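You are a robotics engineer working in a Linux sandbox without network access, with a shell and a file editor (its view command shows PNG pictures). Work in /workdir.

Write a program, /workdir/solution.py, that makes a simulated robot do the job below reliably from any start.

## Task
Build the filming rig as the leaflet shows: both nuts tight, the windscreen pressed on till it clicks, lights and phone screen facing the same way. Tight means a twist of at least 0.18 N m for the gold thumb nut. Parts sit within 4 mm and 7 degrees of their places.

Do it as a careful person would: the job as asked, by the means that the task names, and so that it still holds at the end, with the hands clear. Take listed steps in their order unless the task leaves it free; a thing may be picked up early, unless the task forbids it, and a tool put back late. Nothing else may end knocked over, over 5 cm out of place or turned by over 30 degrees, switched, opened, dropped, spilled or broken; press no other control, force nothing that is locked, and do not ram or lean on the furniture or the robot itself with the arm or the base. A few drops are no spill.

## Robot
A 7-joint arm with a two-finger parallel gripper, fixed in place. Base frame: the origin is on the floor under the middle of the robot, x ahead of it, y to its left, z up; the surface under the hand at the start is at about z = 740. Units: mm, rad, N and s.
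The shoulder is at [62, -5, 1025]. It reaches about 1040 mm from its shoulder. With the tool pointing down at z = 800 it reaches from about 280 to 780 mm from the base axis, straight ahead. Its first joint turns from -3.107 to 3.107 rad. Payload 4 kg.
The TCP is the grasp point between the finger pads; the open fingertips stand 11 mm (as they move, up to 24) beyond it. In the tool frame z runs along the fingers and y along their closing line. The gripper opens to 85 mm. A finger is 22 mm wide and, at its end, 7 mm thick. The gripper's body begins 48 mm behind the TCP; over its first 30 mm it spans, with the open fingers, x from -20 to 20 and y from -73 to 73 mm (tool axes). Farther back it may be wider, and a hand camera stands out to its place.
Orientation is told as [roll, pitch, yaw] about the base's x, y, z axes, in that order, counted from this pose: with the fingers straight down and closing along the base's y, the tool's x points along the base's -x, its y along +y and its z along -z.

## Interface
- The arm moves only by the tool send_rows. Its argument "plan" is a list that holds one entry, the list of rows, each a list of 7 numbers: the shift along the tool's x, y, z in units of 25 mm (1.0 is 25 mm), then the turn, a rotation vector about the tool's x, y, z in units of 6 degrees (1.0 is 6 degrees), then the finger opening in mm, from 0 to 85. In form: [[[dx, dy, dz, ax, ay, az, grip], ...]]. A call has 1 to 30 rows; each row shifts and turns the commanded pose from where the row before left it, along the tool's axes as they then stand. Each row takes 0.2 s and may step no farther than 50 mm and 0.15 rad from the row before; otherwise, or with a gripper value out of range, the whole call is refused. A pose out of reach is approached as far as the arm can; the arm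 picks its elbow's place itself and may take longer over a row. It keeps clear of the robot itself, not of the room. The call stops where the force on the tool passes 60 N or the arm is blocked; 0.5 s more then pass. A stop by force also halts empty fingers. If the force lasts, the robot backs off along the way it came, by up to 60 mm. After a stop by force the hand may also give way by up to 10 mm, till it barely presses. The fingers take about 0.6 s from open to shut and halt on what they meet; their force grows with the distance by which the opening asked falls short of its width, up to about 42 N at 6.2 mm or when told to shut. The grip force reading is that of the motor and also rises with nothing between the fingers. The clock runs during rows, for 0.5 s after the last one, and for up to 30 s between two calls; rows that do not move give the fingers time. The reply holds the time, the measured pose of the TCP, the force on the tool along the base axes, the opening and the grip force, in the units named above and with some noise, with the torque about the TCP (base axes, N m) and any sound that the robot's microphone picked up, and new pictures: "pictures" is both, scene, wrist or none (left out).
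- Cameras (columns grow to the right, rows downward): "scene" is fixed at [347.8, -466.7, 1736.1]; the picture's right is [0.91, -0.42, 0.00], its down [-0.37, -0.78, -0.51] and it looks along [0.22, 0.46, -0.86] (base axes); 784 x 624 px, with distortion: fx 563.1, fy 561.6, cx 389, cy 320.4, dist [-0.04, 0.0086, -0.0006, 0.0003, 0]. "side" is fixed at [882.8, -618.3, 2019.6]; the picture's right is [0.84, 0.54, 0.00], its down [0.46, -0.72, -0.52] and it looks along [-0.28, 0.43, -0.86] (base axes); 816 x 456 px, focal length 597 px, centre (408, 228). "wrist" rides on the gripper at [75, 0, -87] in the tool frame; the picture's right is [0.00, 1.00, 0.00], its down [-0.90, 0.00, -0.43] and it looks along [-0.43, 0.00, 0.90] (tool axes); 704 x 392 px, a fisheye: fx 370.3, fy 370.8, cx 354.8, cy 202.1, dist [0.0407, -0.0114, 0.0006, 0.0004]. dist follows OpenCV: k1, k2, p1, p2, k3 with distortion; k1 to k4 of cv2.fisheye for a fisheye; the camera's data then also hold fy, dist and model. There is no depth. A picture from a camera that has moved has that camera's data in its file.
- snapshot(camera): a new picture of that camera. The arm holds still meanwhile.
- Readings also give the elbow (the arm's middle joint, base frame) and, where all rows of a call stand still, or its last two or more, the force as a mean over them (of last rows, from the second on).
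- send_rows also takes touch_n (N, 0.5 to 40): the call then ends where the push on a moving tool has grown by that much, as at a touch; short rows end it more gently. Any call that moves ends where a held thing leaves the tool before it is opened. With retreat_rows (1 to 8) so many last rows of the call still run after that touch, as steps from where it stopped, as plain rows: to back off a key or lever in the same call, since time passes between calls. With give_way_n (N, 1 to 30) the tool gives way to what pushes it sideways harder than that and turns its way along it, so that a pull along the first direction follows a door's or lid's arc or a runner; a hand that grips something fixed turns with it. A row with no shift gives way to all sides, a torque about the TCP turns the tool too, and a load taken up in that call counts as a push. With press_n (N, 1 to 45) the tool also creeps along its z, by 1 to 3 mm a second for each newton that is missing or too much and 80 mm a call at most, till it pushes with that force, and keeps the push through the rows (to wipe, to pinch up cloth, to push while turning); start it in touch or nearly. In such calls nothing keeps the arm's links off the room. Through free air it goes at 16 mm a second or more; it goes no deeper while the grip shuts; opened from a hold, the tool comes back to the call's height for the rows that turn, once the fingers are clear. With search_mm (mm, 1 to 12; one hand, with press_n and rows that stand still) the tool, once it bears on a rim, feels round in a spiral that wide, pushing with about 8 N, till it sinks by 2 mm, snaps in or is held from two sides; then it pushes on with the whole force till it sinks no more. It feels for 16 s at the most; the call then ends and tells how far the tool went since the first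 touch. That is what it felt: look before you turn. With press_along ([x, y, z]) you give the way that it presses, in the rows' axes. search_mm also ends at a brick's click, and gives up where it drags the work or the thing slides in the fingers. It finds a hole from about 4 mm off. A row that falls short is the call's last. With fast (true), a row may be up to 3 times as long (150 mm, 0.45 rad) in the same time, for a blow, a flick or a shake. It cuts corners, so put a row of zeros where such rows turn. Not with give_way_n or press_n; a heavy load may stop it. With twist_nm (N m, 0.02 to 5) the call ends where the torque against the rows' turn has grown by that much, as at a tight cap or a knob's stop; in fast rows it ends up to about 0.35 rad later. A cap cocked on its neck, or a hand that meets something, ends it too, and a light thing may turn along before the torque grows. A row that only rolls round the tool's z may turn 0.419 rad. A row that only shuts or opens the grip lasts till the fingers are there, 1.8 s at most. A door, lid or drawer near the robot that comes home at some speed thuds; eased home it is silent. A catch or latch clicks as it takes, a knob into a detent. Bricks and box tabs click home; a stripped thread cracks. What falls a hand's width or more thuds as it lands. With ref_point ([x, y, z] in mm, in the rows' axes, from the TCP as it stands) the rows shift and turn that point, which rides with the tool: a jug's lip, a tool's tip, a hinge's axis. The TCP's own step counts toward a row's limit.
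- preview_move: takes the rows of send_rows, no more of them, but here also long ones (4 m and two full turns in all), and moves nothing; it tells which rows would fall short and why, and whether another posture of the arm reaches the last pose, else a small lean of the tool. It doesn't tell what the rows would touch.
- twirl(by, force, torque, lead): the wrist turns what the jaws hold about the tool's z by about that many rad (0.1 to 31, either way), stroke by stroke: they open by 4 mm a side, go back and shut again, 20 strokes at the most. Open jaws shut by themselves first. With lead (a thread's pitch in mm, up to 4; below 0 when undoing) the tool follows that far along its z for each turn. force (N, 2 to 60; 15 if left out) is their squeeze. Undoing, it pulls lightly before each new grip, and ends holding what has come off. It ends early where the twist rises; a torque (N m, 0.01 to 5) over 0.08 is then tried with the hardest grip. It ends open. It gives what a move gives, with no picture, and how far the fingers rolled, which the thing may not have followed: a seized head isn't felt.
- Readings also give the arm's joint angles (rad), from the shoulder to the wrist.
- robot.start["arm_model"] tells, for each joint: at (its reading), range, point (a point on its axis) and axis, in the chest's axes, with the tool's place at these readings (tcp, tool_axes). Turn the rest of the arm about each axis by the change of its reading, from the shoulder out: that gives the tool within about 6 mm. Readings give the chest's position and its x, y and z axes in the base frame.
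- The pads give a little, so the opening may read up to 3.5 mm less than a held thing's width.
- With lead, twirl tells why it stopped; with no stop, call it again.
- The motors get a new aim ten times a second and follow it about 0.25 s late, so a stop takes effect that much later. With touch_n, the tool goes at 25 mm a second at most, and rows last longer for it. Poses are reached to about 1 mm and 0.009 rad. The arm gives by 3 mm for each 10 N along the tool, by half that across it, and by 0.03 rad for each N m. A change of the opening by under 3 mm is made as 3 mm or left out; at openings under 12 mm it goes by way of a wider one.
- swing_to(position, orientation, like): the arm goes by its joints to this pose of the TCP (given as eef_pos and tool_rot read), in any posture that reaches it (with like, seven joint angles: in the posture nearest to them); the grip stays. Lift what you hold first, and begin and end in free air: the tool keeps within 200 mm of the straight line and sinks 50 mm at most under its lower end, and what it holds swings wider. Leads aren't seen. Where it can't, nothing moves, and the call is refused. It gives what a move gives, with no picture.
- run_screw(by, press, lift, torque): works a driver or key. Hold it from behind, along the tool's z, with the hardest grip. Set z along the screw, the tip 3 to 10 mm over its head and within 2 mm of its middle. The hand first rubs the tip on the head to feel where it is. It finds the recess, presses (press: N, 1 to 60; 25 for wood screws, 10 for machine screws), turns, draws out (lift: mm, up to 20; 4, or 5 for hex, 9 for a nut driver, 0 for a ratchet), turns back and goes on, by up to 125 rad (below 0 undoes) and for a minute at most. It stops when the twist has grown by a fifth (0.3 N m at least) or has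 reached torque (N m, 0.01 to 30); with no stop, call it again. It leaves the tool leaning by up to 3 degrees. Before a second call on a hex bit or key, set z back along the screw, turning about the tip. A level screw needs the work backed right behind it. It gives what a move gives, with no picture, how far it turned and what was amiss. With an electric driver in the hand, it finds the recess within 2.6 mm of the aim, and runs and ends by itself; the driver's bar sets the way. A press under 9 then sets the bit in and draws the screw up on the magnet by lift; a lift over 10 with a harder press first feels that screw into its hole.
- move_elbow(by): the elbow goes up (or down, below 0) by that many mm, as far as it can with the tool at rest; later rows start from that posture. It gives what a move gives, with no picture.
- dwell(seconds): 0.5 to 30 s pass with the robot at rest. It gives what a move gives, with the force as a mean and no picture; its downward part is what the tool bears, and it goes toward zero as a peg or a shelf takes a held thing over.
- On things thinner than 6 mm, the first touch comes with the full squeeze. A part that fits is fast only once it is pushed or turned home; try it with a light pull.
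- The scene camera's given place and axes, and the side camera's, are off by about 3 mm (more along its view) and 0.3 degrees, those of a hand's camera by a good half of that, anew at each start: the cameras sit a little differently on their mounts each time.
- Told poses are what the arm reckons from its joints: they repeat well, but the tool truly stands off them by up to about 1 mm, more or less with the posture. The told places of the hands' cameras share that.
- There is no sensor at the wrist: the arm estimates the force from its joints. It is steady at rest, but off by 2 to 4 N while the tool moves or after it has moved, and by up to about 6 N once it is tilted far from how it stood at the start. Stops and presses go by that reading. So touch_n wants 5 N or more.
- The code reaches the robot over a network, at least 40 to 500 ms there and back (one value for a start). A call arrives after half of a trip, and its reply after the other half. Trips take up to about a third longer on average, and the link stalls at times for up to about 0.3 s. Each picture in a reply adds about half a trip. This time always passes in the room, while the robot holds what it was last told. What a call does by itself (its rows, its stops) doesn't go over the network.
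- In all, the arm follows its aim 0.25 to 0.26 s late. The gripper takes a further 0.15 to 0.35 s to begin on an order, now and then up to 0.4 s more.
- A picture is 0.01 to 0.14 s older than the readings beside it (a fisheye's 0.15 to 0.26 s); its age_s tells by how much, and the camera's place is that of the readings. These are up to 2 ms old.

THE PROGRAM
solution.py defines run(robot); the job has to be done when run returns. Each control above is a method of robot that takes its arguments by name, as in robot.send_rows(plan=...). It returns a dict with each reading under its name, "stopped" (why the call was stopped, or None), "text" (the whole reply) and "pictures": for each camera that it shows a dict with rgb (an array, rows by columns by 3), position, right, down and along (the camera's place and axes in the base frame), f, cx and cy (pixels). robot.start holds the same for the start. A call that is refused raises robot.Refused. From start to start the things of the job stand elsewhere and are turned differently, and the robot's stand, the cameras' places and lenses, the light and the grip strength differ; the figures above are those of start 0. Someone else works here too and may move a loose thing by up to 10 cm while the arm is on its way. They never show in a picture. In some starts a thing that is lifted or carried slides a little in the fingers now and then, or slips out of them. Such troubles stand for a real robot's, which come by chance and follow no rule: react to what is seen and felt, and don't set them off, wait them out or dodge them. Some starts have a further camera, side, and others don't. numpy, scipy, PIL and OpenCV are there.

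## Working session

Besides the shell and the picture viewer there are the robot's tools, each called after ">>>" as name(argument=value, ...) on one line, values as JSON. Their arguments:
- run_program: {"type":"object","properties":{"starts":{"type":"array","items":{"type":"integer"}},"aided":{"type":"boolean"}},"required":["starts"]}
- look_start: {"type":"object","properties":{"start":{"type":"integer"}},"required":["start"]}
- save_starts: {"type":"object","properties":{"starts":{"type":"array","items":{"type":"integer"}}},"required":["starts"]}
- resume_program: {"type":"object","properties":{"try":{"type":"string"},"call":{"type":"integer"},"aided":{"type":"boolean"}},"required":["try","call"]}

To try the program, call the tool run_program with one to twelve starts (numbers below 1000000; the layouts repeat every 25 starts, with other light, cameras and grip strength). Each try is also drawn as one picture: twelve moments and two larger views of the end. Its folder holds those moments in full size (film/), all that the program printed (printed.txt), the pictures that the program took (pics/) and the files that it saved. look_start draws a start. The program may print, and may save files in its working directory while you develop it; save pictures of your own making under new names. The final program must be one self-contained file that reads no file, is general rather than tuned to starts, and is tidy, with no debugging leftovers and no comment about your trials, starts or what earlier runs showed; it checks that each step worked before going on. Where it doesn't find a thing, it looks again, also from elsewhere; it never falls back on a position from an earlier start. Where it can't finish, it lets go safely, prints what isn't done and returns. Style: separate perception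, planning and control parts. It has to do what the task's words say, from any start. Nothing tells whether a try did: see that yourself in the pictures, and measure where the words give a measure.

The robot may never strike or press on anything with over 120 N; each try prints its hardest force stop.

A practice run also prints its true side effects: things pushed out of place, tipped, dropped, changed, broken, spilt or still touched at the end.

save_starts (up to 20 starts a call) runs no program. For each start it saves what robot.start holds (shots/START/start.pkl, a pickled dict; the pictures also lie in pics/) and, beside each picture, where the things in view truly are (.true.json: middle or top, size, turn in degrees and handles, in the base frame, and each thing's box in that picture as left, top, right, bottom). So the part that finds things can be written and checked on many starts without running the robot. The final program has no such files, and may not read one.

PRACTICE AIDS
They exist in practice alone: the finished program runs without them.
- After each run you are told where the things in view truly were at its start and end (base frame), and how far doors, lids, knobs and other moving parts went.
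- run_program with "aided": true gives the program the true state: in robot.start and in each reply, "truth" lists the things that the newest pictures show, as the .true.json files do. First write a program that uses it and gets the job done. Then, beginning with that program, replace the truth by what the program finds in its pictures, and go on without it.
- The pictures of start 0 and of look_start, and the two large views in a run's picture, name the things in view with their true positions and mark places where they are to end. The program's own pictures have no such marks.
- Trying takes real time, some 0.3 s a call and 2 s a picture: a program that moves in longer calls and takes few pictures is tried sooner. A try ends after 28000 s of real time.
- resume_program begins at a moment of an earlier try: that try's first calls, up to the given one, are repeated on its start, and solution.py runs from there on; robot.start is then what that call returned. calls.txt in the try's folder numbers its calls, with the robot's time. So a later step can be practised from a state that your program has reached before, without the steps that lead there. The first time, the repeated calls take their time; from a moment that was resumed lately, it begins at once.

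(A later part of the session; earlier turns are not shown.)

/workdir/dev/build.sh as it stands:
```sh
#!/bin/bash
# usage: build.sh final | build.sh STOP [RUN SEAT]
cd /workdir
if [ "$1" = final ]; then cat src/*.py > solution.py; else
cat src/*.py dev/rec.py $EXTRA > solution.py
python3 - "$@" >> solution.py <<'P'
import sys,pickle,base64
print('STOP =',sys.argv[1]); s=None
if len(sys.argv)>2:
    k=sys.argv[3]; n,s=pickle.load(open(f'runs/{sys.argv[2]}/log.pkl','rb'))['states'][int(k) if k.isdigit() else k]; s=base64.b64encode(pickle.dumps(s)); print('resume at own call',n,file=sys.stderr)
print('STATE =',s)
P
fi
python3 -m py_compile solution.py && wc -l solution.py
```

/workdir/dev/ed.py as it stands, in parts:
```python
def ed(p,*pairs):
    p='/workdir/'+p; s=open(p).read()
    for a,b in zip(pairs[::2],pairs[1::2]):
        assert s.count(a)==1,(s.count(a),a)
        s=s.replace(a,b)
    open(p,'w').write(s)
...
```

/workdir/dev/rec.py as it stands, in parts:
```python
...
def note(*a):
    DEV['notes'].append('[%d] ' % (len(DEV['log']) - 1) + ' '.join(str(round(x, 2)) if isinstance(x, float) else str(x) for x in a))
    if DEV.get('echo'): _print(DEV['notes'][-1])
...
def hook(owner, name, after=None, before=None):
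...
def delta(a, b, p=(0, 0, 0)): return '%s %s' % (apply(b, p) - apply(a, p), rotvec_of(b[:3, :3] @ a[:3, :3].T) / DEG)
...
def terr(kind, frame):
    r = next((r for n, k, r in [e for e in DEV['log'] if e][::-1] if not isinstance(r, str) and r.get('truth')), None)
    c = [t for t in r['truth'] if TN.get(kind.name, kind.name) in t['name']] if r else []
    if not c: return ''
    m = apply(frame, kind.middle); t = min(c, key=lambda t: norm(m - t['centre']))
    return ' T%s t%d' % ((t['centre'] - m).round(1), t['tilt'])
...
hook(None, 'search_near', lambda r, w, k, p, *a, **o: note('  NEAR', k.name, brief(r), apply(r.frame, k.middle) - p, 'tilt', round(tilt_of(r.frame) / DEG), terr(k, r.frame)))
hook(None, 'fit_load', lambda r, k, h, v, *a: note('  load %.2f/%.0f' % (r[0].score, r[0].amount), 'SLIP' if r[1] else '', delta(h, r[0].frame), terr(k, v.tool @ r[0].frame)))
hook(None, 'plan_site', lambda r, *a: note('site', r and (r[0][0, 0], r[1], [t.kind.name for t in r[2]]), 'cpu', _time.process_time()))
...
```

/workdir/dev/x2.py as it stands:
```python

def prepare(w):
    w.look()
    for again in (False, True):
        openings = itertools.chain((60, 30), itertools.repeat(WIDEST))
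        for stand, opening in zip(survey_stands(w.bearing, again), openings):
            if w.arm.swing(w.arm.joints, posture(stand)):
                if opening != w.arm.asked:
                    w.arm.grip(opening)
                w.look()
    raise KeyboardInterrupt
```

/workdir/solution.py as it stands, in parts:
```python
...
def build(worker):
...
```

```bash
cd /workdir && cat src/70_arm.py src/75_worker.py src/80_fitting.py src/90_job.py
```

```text
# =====================================================================================
# Control: moving the arm and the fingers
# =====================================================================================

ROW_SECONDS, ROW_SHIFT, ROW_TURN, MOST_ROWS = 0.2, 25.0, 6 * DEG, 30


def paced(path, speed):
    """A pose for each row along a path, starting and ending gently."""
    legs = [max(norm(b[:3, 3] - a[:3, 3]), 340 * angle_between(a, b), 1e-6) for a, b in zip(path, path[1:])]
    count = math.ceil(1.5 * sum(legs) / (speed * ROW_SECONDS))
    time = np.arange(1, count + 1) / count
    stations = np.interp(time ** 2 * (3 - 2 * time) * sum(legs), np.cumsum([0, *legs]), np.arange(len(path)))
    return [blend(path[i], path[i + 1], s - i) for s, i in zip(stations, np.minimum(stations.astype(int), len(legs) - 1))]


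class Arm:
    """Sends moves to the robot; keeps its latest readings and the pose that it aims at."""

    def __init__(self, robot):
        self.robot = robot
        self.bias = np.zeros(3)
        self.asked = WIDEST
        self.sounds = []
        self.note(robot.start)

    def note(self, reply, aim=None):
        """Takes over a reply's readings; tool poses are kept in line with the hand camera's told place."""
        self.reply = reply
        self.joints = np.array(reply['joint angles'], float)
        self.opening = float(reply['grip_width'])
        self.force = np.array(reply.get('mean force', reply['ft_force']), float)
        self.sounds += [line for line in reply['text'].splitlines() if line.startswith('heard')]
        picture = (reply.get('pictures') or {}).get('wrist')
        if picture:
            self.tool = camera_frame(picture) @ inv(CAMERA_MOUNT)
            self.bias += (self.tool[:3, 3] - reply['eef_pos'] - self.bias) * (0.1 if self.bias.any() else 1)
        else:
            rot = Rotation.from_euler('xyz', reply['tool_rot']).as_matrix() @ FINGERS_DOWN
            self.tool = pose(self.bias + reply['eef_pos'], rot)
        self.aim = self.tool if aim is None or reply['stopped'] else aim
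        return not reply['stopped']

    def heard(self, *sounds):
        return any(sound in line for line in self.sounds for sound in sounds)

    def stopped_by(self, cause):
        return cause in (self.reply['stopped'] or '')

    def follow(self, poses, **options):
        """Sends one row for each pose; tells whether the rows ran to their end."""
        for i in range(0, len(poses), MOST_ROWS):
            some = poses[i:i + MOST_ROWS]
            steps = [inv(a) @ b for a, b in zip([self.aim, *some], some)]
            rows = np.array([[*(s[:3, 3] / ROW_SHIFT), *(rotvec_of(s[:3, :3]) / ROW_TURN), self.asked] for s in steps])
            if not self.note(self.robot.send_rows(plan=[rows.round(6).tolist()], **options), some[-1]):
                return False
        return True

    def move(self, *goals, speed=230, settle=0, **options):
        """Goes in straight lines through the goals, easing in and out of each."""
        poses = [p for leg in zip((self.aim, *goals), goals) for p in paced(leg, speed)]
        return self.follow(poses + poses[-1:] * settle, **options)

    def glide(self, path, speed=230):
        """Goes along a path without halting at its poses."""
        return self.follow(paced([self.aim, *path], speed))

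    def move_by(self, shift, **options):
        return self.move(shifted(self.aim, shift), **options)

    def rest(self, rows, **options):
        return self.follow([self.aim] * rows, **options)

    def swing(self, start, end, is_clear=None):
        """Goes from one posture to another: by the joints where that is clear and allowed, else by rows the same way."""
        hops = math.ceil(np.abs((end - start) / (1.1, 1, 1, 1, 1.4, 0.9, 2.2)).max() + 1e-6)
        stops = np.linspace(start, end, hops + 1)
        for before, stop in zip(stops, stops[1:]):
            tool, arrived = tool_of(stop), None
            if not is_clear or is_clear(self.joints, stop):
                angles = Rotation.from_matrix(tool[:3, :3] @ FINGERS_DOWN).as_euler('xyz')
                with contextlib.suppress(self.robot.Refused):
                    arrived = self.note(self.robot.swing_to(position=(tool[:3, 3] - self.bias).tolist(),
                                                            orientation=angles.tolist(), like=stop.tolist()), tool)
            if not (self.glide(swing_path(before, stop)[1:]) if arrived is None else arrived):
                return False
        return True

    def lower(self, depth, touch=8):
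        """Goes straight down until the tool meets something, by this depth at the most."""
        count = math.ceil(depth / 2.5)
        return not self.follow([shifted(self.aim, -depth * (i + 1) / count * Z) for i in range(count)], touch_n=touch)

    def push(self, force, idle, floor):
        """Pushes down with this force over the idle reading, but not below the floor; then eases off.
        Gives the force that was felt."""
        felt = 0.0
        for _ in range(14):
            if felt > force - 2 or self.tool[2, 3] < floor:
                break
            self.move_by(-min(0.45 * (force - felt), 8) * Z, speed=30, settle=2)
            felt = self.force[2] - idle[2]
        self.move_by(max(self.tool[2, 3] - self.aim[2, 3] - 0.5, 0) * Z, speed=40)
        return felt

    def twirl(self, **options):
        self.note(self.robot.twirl(**options))
        self.asked = min(self.opening, WIDEST)

    def grip(self, opening):
        self.asked = float(np.clip(opening, 0, WIDEST))
        self.rest(2)
        return self.opening

    def picture(self):
        """A picture of the hand camera, taken once the arm has come to rest in free air."""
        self.rest(2, pictures='wrist')
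        if norm(self.tool[:3, 3] - self.aim[:3, 3]) > 1.5 or angle_between(self.tool, self.aim) > 0.015:
            self.aim = self.tool
        return self.reply['pictures']['wrist']

# =====================================================================================
# Control: looking, carrying, taking and setting down
# =====================================================================================

class Setback(Exception):
    """A step did not work; it may be tried again."""


@dataclass
class Load:
    thing: Thing           # keeps the pose at which it was taken
    taken: Grasp
    in_hand: np.ndarray    # the part's pose in the tool frame

    @property
    def grasp(self):
        return replace(self.taken, hand=inv(self.in_hand))


class Worker:
    """The arm with its camera, what it knows of the table, and what it holds."""

    def __init__(self, robot):
        self.arm, self.world = Arm(robot), World()
        scene = View(robot.start['pictures']['scene'])
        self.bearing = bearing_of(scene.on_level(scene.middle[None], TABLE_Z)[0] - SHOULDER)
        self.mount_error = np.eye(4)
        self.load = None
        self.lost = []     # things that are not where they were last known to be

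    def look(self):
        picture = self.arm.picture()
        self.check_hold()
        held = self.load and self.load.thing.kind.shape.solids.moved(self.load.in_hand)
        view = View(picture, self.arm.tool, self.arm.opening, held)
        view.correct(self.mount_error)
        return view

    def look_from(self, stands):
        views = []
        for stand in stands:
            self.travel(stand)
            views.append(self.look())
        return views

    def body(self):
        if self.load:
            return laden_body(self.arm.opening, self.load.thing.kind, self.load.in_hand)
        return hand_body(round(min(self.arm.opening, WIDEST)))

    def travel(self, goal):
        """Takes the hand and its load through free space to the goal."""
        arm, space, body = self.arm, Space(self.world), self.body()
        route = plan_route(space, body, arm.aim, goal)
        if route is None:
            raise Setback('there is no free way')
        up, postures, down = route
        arrived = (arm.move(*up) and (not postures or arm.swing(*postures, functools.partial(space.may_swing, body)))
                   and arm.move(*down))
        self.check_hold()
        if not arrived:
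            raise Setback('the arm was stopped on its way')

    def check_hold(self):
        if self.load and self.arm.stopped_by('left the tool'):
            self.arm.rest(4)
        if self.load and self.arm.opening < 0.9 * self.load.taken.width - 1.5 - 8 * (self.load.thing.kind is WINDSCREEN):
            self.lost.append(Thing(self.load.thing.kind, self.arm.tool @ self.load.in_hand))
            self.load = None
            raise Setback(f'the {self.lost[-1].kind.name} slipped out of the fingers')

    def lose(self, thing):
        self.world.strike_off(thing)
        self.lost.append(thing)
        raise Setback(f'the {thing.kind.name} is not where it should be')

    def first_survey(self):
        """Looks over the whole table, learns how the hand camera sits, and finds the things."""
        views = [self.look()]
        for again in (False, True):
            openings = itertools.chain((60, 30), itertools.repeat(WIDEST))
            for stand, opening in zip(survey_stands(self.bearing, again), openings):
                if self.arm.swing(self.arm.joints, posture(stand)):
                    if opening != self.arm.asked:
                        self.arm.grip(opening)
                    views.append(self.look())
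            self.mount_error = calibrate(views)
            self.world = World()
            self.world.find_table(views, self.bearing)
            if self.world.table is not None:
                self.world.find_missing(views, (BAR, PEG_BLOCK, SLOTTED_BLOCK))
                self.mount_error = calibrate(views, self.world.things)
                self.world.find_missing(views)
            if not self.world.missing():
                return
        if self.world.table is None:
            raise Setback('the table was not found')

    def find_lost(self):
        """Looks for what is missing: first round the place where it was lost, then all over the table."""
        world = self.world
        if world.missing():
            self.arm.grip(WIDEST)
        while self.lost:
            thing = self.lost.pop()
            place = np.append(thing.middle[:2], TABLE_Z)
            views = self.look_from(stands_over(Space(world), place))
            fit = search_near(world, thing.kind, place, views, radius=200) if views else Fit(thing.frame)
            if rating(fit) > CONVINCING:
                world.things.append(Thing(thing.kind, fit.frame))
                note_changes(world, views)
        views = []
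        for again in (False, True):
            if world.missing():
                views += self.look_from(survey_stands(self.bearing, again))
                for thing in note_changes(world, views)[1]:
                    if thing.kind is not BASE:
                        world.strike_off(thing)
                world.find_missing(views, convincing=PRESENT if again else CONVINCING)

    def approach(self, thing, ready):
        """Comes up to a thing, looking at it from the side and from the ready pose.
        Tells whether it, and all round it, still stood as expected."""
        world, views = self.world, []
        for stand in vantages(Space(world), self.body(), ready, thing, world.solids(thing))[:1] + [ready]:
            views += self.look_from([stand])
            if len(views) > 1 and any(thing in some for some in note_changes(world, views[-1:])):
                return False
            fit = find_again(world, thing, views)
            if rating(fit) < PRESENT:
                self.lose(thing)
            moved = displacement(thing, fit.frame) > 6
            world.move(thing, fit.frame)
            if moved or (len(views) == 1 and note_changes(world, views, thing)[0]):
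                return False
        return True

    def close_on(self, thing, tool, width):
        """Moves the open fingers in and shuts them on a thing of this width."""
        arm, ready, opening = self.arm, self.arm.aim, self.arm.asked
        if not arm.move(backed(tool, STAND_OFF - 8), tool, speed=60, touch_n=14):
            arm.move(ready, speed=100)
            raise Setback(f'the fingers met something at the {thing.kind.name}')
        soft = thing.kind is WINDSCREEN
        if not -3.6 - 8 * soft < arm.grip(width - 14 if soft else 0) - width < 3:
            arm.grip(opening)
            arm.move(ready, speed=100)
            raise Setback(f'the fingers missed the {thing.kind.name}')

    def take(self, thing, grasp):
        """Takes a thing up; gives False if things have been moved, so that the transfer must be planned anew."""
        self.arm.grip(grasp.opening)
        try:
            if not self.approach(thing, backed(grasp.tool_at(thing.kind, thing.frame), STAND_OFF)):
                return False
            tool = grasp.tool_at(thing.kind, thing.frame)
            self.close_on(thing, tool, grasp.width)
        except Setback:
            thing.failed += (grasp.hand,)
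            raise
        self.world.strike_off(thing)
        self.load = Load(thing, grasp, inv(self.arm.tool) @ tool @ inv(grasp.hand))
        self.load.in_hand[1, 3] = inv(grasp.hand)[1, 3]
        self.look()
        self.arm.move_by(LIFT * Z, speed=50)
        self.check_hold()
        return True

    def look_at_load(self):
        """Gives a new view and the held part's pose in the tool frame; a slip is taken note of."""
        view = self.look()
        fit, slipped = fit_load(self.load.thing.kind, self.load.in_hand, view)
        if slipped:
            self.load.in_hand = fit.frame
        return view, fit.frame

    def let_go(self, frame, seat=None):
        """Opens the fingers, leaving the part at this frame, and draws back."""
        thing = Thing(self.load.thing.kind, frame, seat)
        self.arm.grip(self.load.taken.release)
        self.load = None
        self.world.things.append(thing)
        self.arm.move(backed(self.arm.tool, STAND_OFF), speed=100)
        return thing

    def lay_down(self, target):
        """Sets the held part on the table, at the target if that can still be reached."""
        arm, load = self.arm, self.load
        for _ in range(3):
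            if not target or not best_target(Space(self.world), load.thing.kind, load.grasp, [target]):
                target = plan_parking(self.world, load.thing, load.grasp)
            if not target:
                break
            self.travel(shifted(target.frame @ inv(load.in_hand), target.drop * Z))
            view, in_hand = self.look_at_load()
            home = target.frame @ inv(in_hand)
            if not note_changes(self.world, [view])[0] and angle_between(home, arm.aim) < 0.1:
                arm.move(shifted(home, 8 * Z), speed=60)
                arm.lower(8.5)
                self.let_go(target.frame)
                return
        raise Setback(f'there is no place for the {load.thing.kind.name}')

    def drag_base(self, drag):
        """Draws the base a little aside by one of its posts, and finds it again."""
        arm, base = self.arm, self.world.the(BASE)
        path = [inv(base.frame) @ tool for tool in drag_path(self.world, drag)]
        arm.grip(40)
        if not self.approach(base, backed(base.frame @ path[0], STAND_OFF)):
            return
        path = [base.frame @ hand for hand in path]
        self.close_on(base, path[0], 20)
        arm.glide([shifted(tool, 2.5 * Z) for tool in path] + path[-1:], speed=30)
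        arm.grip(40)
        arm.move_by(STAND_OFF * Z)
        self.world.move(base, drag.base_at(base.frame))
        fit = find_again(self.world, base, self.look_from(stands_over(Space(self.world), base.frame[:3, 3])), 1)
        self.world.move(base, fit.frame)

# =====================================================================================
# Control: fitting a part into its seat
# =====================================================================================

THREAD_PITCH, NUT_TORQUE = 1.25, 0.3
NUDGES = (0, 0, 1.5, -1.5, 0, 3, -3)


class Fitting:
    """Brings the held part into its seat, makes it fast, and checks that it sits there."""

    def __init__(self, worker, target):
        self.worker, self.arm, self.world, self.load = worker, worker.arm, worker.world, worker.load
        self.seat, self.kind, self.host = target.seat, target.seat.kind, worker.world.the(target.seat.host)
        self.in_host = inv(self.host.frame) @ target.frame
        self.views = []
        self.home = self.idle = None

    @property
    def target(self):
        return Target(self.host.frame @ self.in_host, self.seat)

    @property
    def short(self):
        """How far the held part still is above its place."""
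        return self.arm.tool[2, 3] - self.home[2, 3]

    def hover(self):
        """The tool's pose just above the seat, for the way that the part now sits in the fingers."""
        if not best_target(Space(self.world), self.kind, self.load.grasp, [self.target]):
            if angle_between(self.load.grasp.hand, self.load.taken.hand) > 3 * DEG:
                raise Setback(f'the {self.kind.name} sits badly in the fingers')
        return shifted(self.target.frame @ inv(self.load.in_hand), self.target.drop * Z)

    def look(self):
        """Looks at the held part and at the host that is to take it."""
        view, in_hand = self.worker.look_at_load()
        self.views = self.views[-2:] + [view]
        fit = refit(self.world, self.host, self.views)
        if rating(fit) > ABSENT:
            self.world.move(self.host, fit.frame)
        self.home, self.idle = self.target.frame @ inv(in_hand), self.arm.force

    def take_aim(self, from_the_side):
        if from_the_side:
            stands = vantages(Space(self.world), self.worker.body(), self.hover(), self.host, self.world.solids(self.host))
            for stand in stands[len(self.views) > 0:][:1]:
                self.worker.travel(stand)
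                self.look()
        for _ in range(3):
            self.worker.travel(self.hover())
            self.look()
            if norm(self.hover()[:3, 3] - self.arm.aim[:3, 3]) < 3:
                return

    def enter(self, nudge, feel_round):
        """Lowers the part onto its seat and pushes; tells whether it has gone in."""
        arm, entry, floor = self.arm, self.seat.entry, self.home[2, 3] - 4
        arm.move(shifted(self.home, (entry + 6) * Z + nudge * unit(self.home[:3, 0] * (1, 1, 0))), speed=40)
        if not arm.lower(entry + 14):
            return False
        if self.kind is NUT:
            return self.short < entry + 1
        if self.short > entry - 3.5:
            arm.push(0.6 * min(self.seat.push, 30), self.idle, floor)
        if self.short > entry - 3.5 and feel_round:
            arm.rest(3, press_n=15, search_mm=3, press_along=(-arm.tool[2, :3]).tolist())
            arm.aim = arm.tool
        return self.short < entry - 3.5

    def run(self):
        for attempt, nudge in enumerate(NUDGES):
            self.take_aim(attempt in (0, 4))
            self.arm.sounds.clear()
            if self.enter(nudge, attempt in (1, 4)):
                break
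            slid = self.short - self.seat.entry
            self.arm.move_by(max(self.target.drop - self.short, 6) * Z, speed=40)
            if slid > 1.5:
                self.load.in_hand = shifted(self.load.in_hand, -slid * self.arm.tool[2, :3])
        else:
            raise Setback(f'the {self.kind.name} did not go in')
        firm = self.screw_down() if self.kind is NUT else self.push_home()
        thing = self.worker.let_go(self.target.frame, self.seat)
        height = self.confirm(thing)
        if self.kind is WINDSCREEN:
            firm = self.arm.heard('click', 'snap')
        if self.kind is not NUT and (not firm or height > 2.5):
            self.press_on(thing)

    def push_home(self):
        force = min(self.seat.push, 25)
        felt = self.arm.push(force, self.idle, self.home[2, 3] - 3)
        return felt > force - 4 and abs(self.short) < 2

    def screw_down(self):
        for _ in range(5):
            self.arm.twirl(by=31, force=20, torque=NUT_TORQUE, lead=THREAD_PITCH)
            if self.arm.reply['stopped']:
                break
        return self.arm.stopped_by('twist')

    def confirm(self, thing):
        """Looks whether the part sits in its seat; gives how much too high it does."""
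        fit = examine(self.kind, thing.frame, [self.worker.look()], self.world.solids(thing), SEATED)
        return fit.frame[2, 3] - thing.frame[2, 3]

    def press_on(self, thing):
        """Presses on the part's top with the fingertips."""
        arm, opening = self.arm, 20 if self.kind is MOUNT else 0
        top = self.kind.skin[norm(self.kind.skin[:, :2]) < 17, 2].max()
        tools = [thing.frame @ pose((top + tip_reach(opening)) * Z, turn(yaw * Z) @ FINGERS_DOWN)
                 for yaw in np.arange(4) * math.pi / 2]
        space = Space(self.world, thing)
        home = min(tools, key=lambda tool: strain_along(shifted(tool, 30 * Z), tool)
                   + crowding(space.clearance(hand_body(opening), tool)))
        arm.grip(opening)
        self.worker.travel(shifted(home, 30 * Z))
        arm.rest(3)
        idle = arm.force
        arm.lower(36)
        arm.push(self.seat.push, idle, home[2, 3] - 4)
        short = arm.tool[2, 3] - home[2, 3]
        arm.move_by(40 * Z, speed=100)
        return short

# =====================================================================================
# The job
# =====================================================================================

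MOST_SETBACKS = 5


def install(worker, seat):
    """Brings a part to its seat, with as many grasps as that takes."""
    for _ in range(8):
        thing, transfer = plan_step(worker.world, seat)
        if not transfer:
            raise Setback(f'no way was found to take the {seat.kind.name}')
        if not worker.take(thing, transfer.grasp):
            continue
        if transfer.target.seat:
            return Fitting(worker, transfer.target).run()
        worker.lay_down(transfer.target)
    raise Setback(f'the {seat.kind.name} did not get to its seat')


def stand_aside(worker, thing):
    """Moves a part that lies awkwardly toward standing at a free place."""
    for _ in range(3):
        transfer = plan_transfer(worker.world, thing)
        if not transfer:
            return
        if worker.take(thing, transfer.grasp):
            return worker.lay_down(transfer.target)


def recover(worker):
    if worker.load:
        worker.lay_down(None)
    worker.find_lost()


def prepare(worker):
    """Settles which way the rig faces, and makes room for it."""
    worker.first_survey()
    worker.find_lost()
    world = worker.world
    first_frame = world.the(BASE).frame
    for _ in range(MOST_SETBACKS):
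        try:
            recover(worker)
            facing, drag, awkward = plan_site(world, first_frame)
            if drag:
                worker.drag_base(drag)
                continue
            world.the(BASE).frame = world.the(BASE).frame @ facing
            for thing in awkward:
                stand_aside(worker, thing)
            return
        except Setback as setback:
            print(f'While making room: {setback}.')


def build(worker):
    setbacks = dict.fromkeys(SEATS, 0)
    while worker.world.open_seats():
        seat = min(worker.world.open_seats(), key=lambda seat: (seat.panel, setbacks[seat] // 3))
        if setbacks[seat] >= MOST_SETBACKS:
            return
        try:
            recover(worker)
            install(worker, seat)
        except Setback as setback:
            print(f'Step {seat.panel}: {setback}.')
            setbacks[seat] += 1


def run(robot):
    worker = Worker(robot)
    prepare(worker)
    build(worker)
```

```bash
cd /workdir && python3 - <<'P'
import sys; sys.path.insert(0,'dev')
from ed import *
ed('dev/rec.py',"""hook(None, 'fit_load', lambda r, k, h, v, *a: note('  load %.2f/%.0f' % (r[0].score, r[0].amount), 'SLIP' if r[1] else '', delta(h, r[0].frame), terr(k, v.tool @ r[0].frame)))""",
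"""hook(Outline, 'locate', lambda r, o, h, v, *a, **k: note('  load', 'SLIP' if r[1] else '', delta(h, r[0]), terr(o.kind, v.tool @ r[0])))
hook(Outline, 'learn', lambda r, o, h, v: note('  learn', delta(h, r), terr(o.kind, v.tool @ r)))""")
ed('dev/build.sh','python3 -m py_compile solution.py','python3 -c "import solution"')
P
EXTRA=dev/x2.py dev/build.sh 0; rm -rf runs/018_*; df -h /workdir | tail -1; du -sh runs tmp shots; cat dev/replay.py dev/calls.py dev/pics.py dev/mont.py
```

```text
2516 solution.py
/dev/vda        252G  2.6G   79G   4% /
862M	runs
213M	tmp
122M	shots
# replay(run, own=True) -> runs the try's own solution.py (or the present src) on its recorded replies
import pickle,glob,sys,cv2,numpy as np
sys.path.insert(0,'/workdir/dev')
def full_log(run):
    D=pickle.load(open(f'/workdir/runs/{run}/log.pkl','rb')); L=D['log']
    for cam in ('wrist','scene','side'):
        need=[r['pictures'][cam] for n,k,r in L if not isinstance(r,str) and cam in r['pictures']]
        files=sorted(glob.glob(f'/workdir/runs/{run}/pics/*_{cam}.png'),key=lambda f:int(f.split('/')[-1].split('_')[0]))
        if len(files)!=len(need): print('pics',cam,len(files),len(need))
        for p,f in zip(need[::-1],files[::-1]): p['rgb']=np.ascontiguousarray(cv2.imread(f)[...,::-1])
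    return D
class Player:
    class Refused(Exception): pass
    def __init__(s,L,upto): s.L=L;s.i=0;s.start=L[0][2];s.upto=upto
    def __getattr__(s,name):
        def call(**k):
            s.i+=1
            if s.i>=len(s.L) or s.i>s.upto: raise KeyboardInterrupt
            n,k0,r=s.L[s.i]
            if n!=name or set(k)!=set(k0): print('DIVERGED at',s.i,name,n); raise KeyboardInterrupt
            if isinstance(r,str): raise s.Refused(r)
            return r
        return call
def program(run,own=True):
    G={'__name__':'sol'}; import types; m=types.ModuleType('sol'); sys.modules['sol']=m; G=m.__dict__
    if own: exec(compile(open(f'/workdir/runs/{run}/solution.py').read(),f'/workdir/runs/{run}/solution.py','exec'),G)
    else:
        for f in sorted(glob.glob('/workdir/src/*.py'))+['/workdir/dev/rec.py']: exec(compile(open(f).read(),f,'exec'),G)
        G['STOP']=99
    return G
def replay(run,G,seat=None,upto=1e9,echo=True):
    import base64
    D=full_log(run); P=Player(D['log'],upto); G['STATE']=D['state0']; G['DEV']['echo']=True
    if not echo: G['_print']=lambda *a:None
    if seat is not None:
        n,s=D['states'][seat]; G['STATE']=base64.b64encode(pickle.dumps(s)); P.i=n; P.start=D['log'][n][2]; G['DEV']['log']+=[None]*n
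    G['run'](P); return G['DEV']['worker']
import sys,pickle,numpy as np
np.set_printoptions(precision=2,suppress=True,linewidth=200)
L=pickle.load(open(f'/workdir/runs/{sys.argv[1]}/log.pkl','rb'))['log']
known=('time','eef_pos','tool_rot','ft_force','ft_torque','grip_width','grip_force','joint angles','elbow','chest position','chest axes','mean force')
for spec in sys.argv[2:]:
    a,_,b=spec.partition('-')
    for i in range(int(a),min(int(b or a)+1,len(L))):
        n,k,r=L[i]
        o={x:(np.round(y,2).tolist() if not isinstance(y,str) else y) for x,y in k.items() if x not in('plan','position','orientation','press_along')}
        if 'plan' in k: n='rows%d'%len(k['plan'][0])
        if isinstance(r,str): print(i,n,o,r); continue
        if 'eef_pos' not in r: print(i,n,o,r['text'][:300]); continue
        o.pop('like',0)
        print(i,n,' '.join(f'{x}={y}' for x,y in o.items()),'t',r['time'],r['eef_pos'],'F',r.get('mean force',r['ft_force']),'T',r['ft_torque'],'w',r['grip_width'],'q',np.array(r['joint angles']),' | '.join(l for l in r['text'].split('\n') if l.split(':')[0] not in known and not l.startswith('pic'))[:400])
# pics.py RUN COLS SCALE CALL[:x0,y0,x1,y1]...
import sys; sys.path.insert(0,'/workdir/dev')
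from replay import *; from mont import mont
L=full_log(sys.argv[1])['log']; ims=[]
for a in sys.argv[4:]:
    i,_,c=a.partition(':'); im=np.ascontiguousarray(L[int(i)][2]['pictures']['wrist']['rgb'])
    if c: x0,y0,x1,y1=map(int,c.split(',')); im=im[y0:y1,x0:x1].copy()
    cv2.putText(im,i,(3,12),0,.4,(0,160,0),1); ims.append(im)
mont(ims,int(sys.argv[2]),scale=float(sys.argv[3]))
import sys,pickle,numpy as np,cv2
def mont(ims,cols,fn='/workdir/tmp/m.png',scale=1):
    ims=[cv2.resize(i,None,fx=scale,fy=scale,interpolation=cv2.INTER_CUBIC if scale>1 else cv2.INTER_AREA) for i in ims]
    h=max(i.shape[0] for i in ims);w=max(i.shape[1] for i in ims)
    rows=(len(ims)+cols-1)//cols
    o=np.zeros((rows*h,cols*w,3),np.uint8)
    for k,i in enumerate(ims):
        if i.ndim==2:i=np.dstack([i]*3)
        o[k//cols*h:k//cols*h+i.shape[0],k%cols*w:k%cols*w+i.shape[1]]=i
    cv2.imwrite(fn,o[...,::-1])
if __name__=='__main__':
    S=pickle.load(open(sys.argv[1]+'/shots.pkl','rb'))
    idx=eval(sys.argv[2]);cols=int(sys.argv[3]);sc=float(sys.argv[4]) if len(sys.argv)>4 else 1
    ims=[]
    for i in idx:
        im=np.ascontiguousarray(S[i]['rgb'][::-1,::-1]) if S[i].get('model')=='fisheye' else S[i]['rgb'].copy()
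        cv2.putText(im,f"{i} {S[i].get('name','')}",(5,15),0,0.5,(0,160,0),1)
        ims.append(im)
    mont(ims,cols,scale=sc)
```

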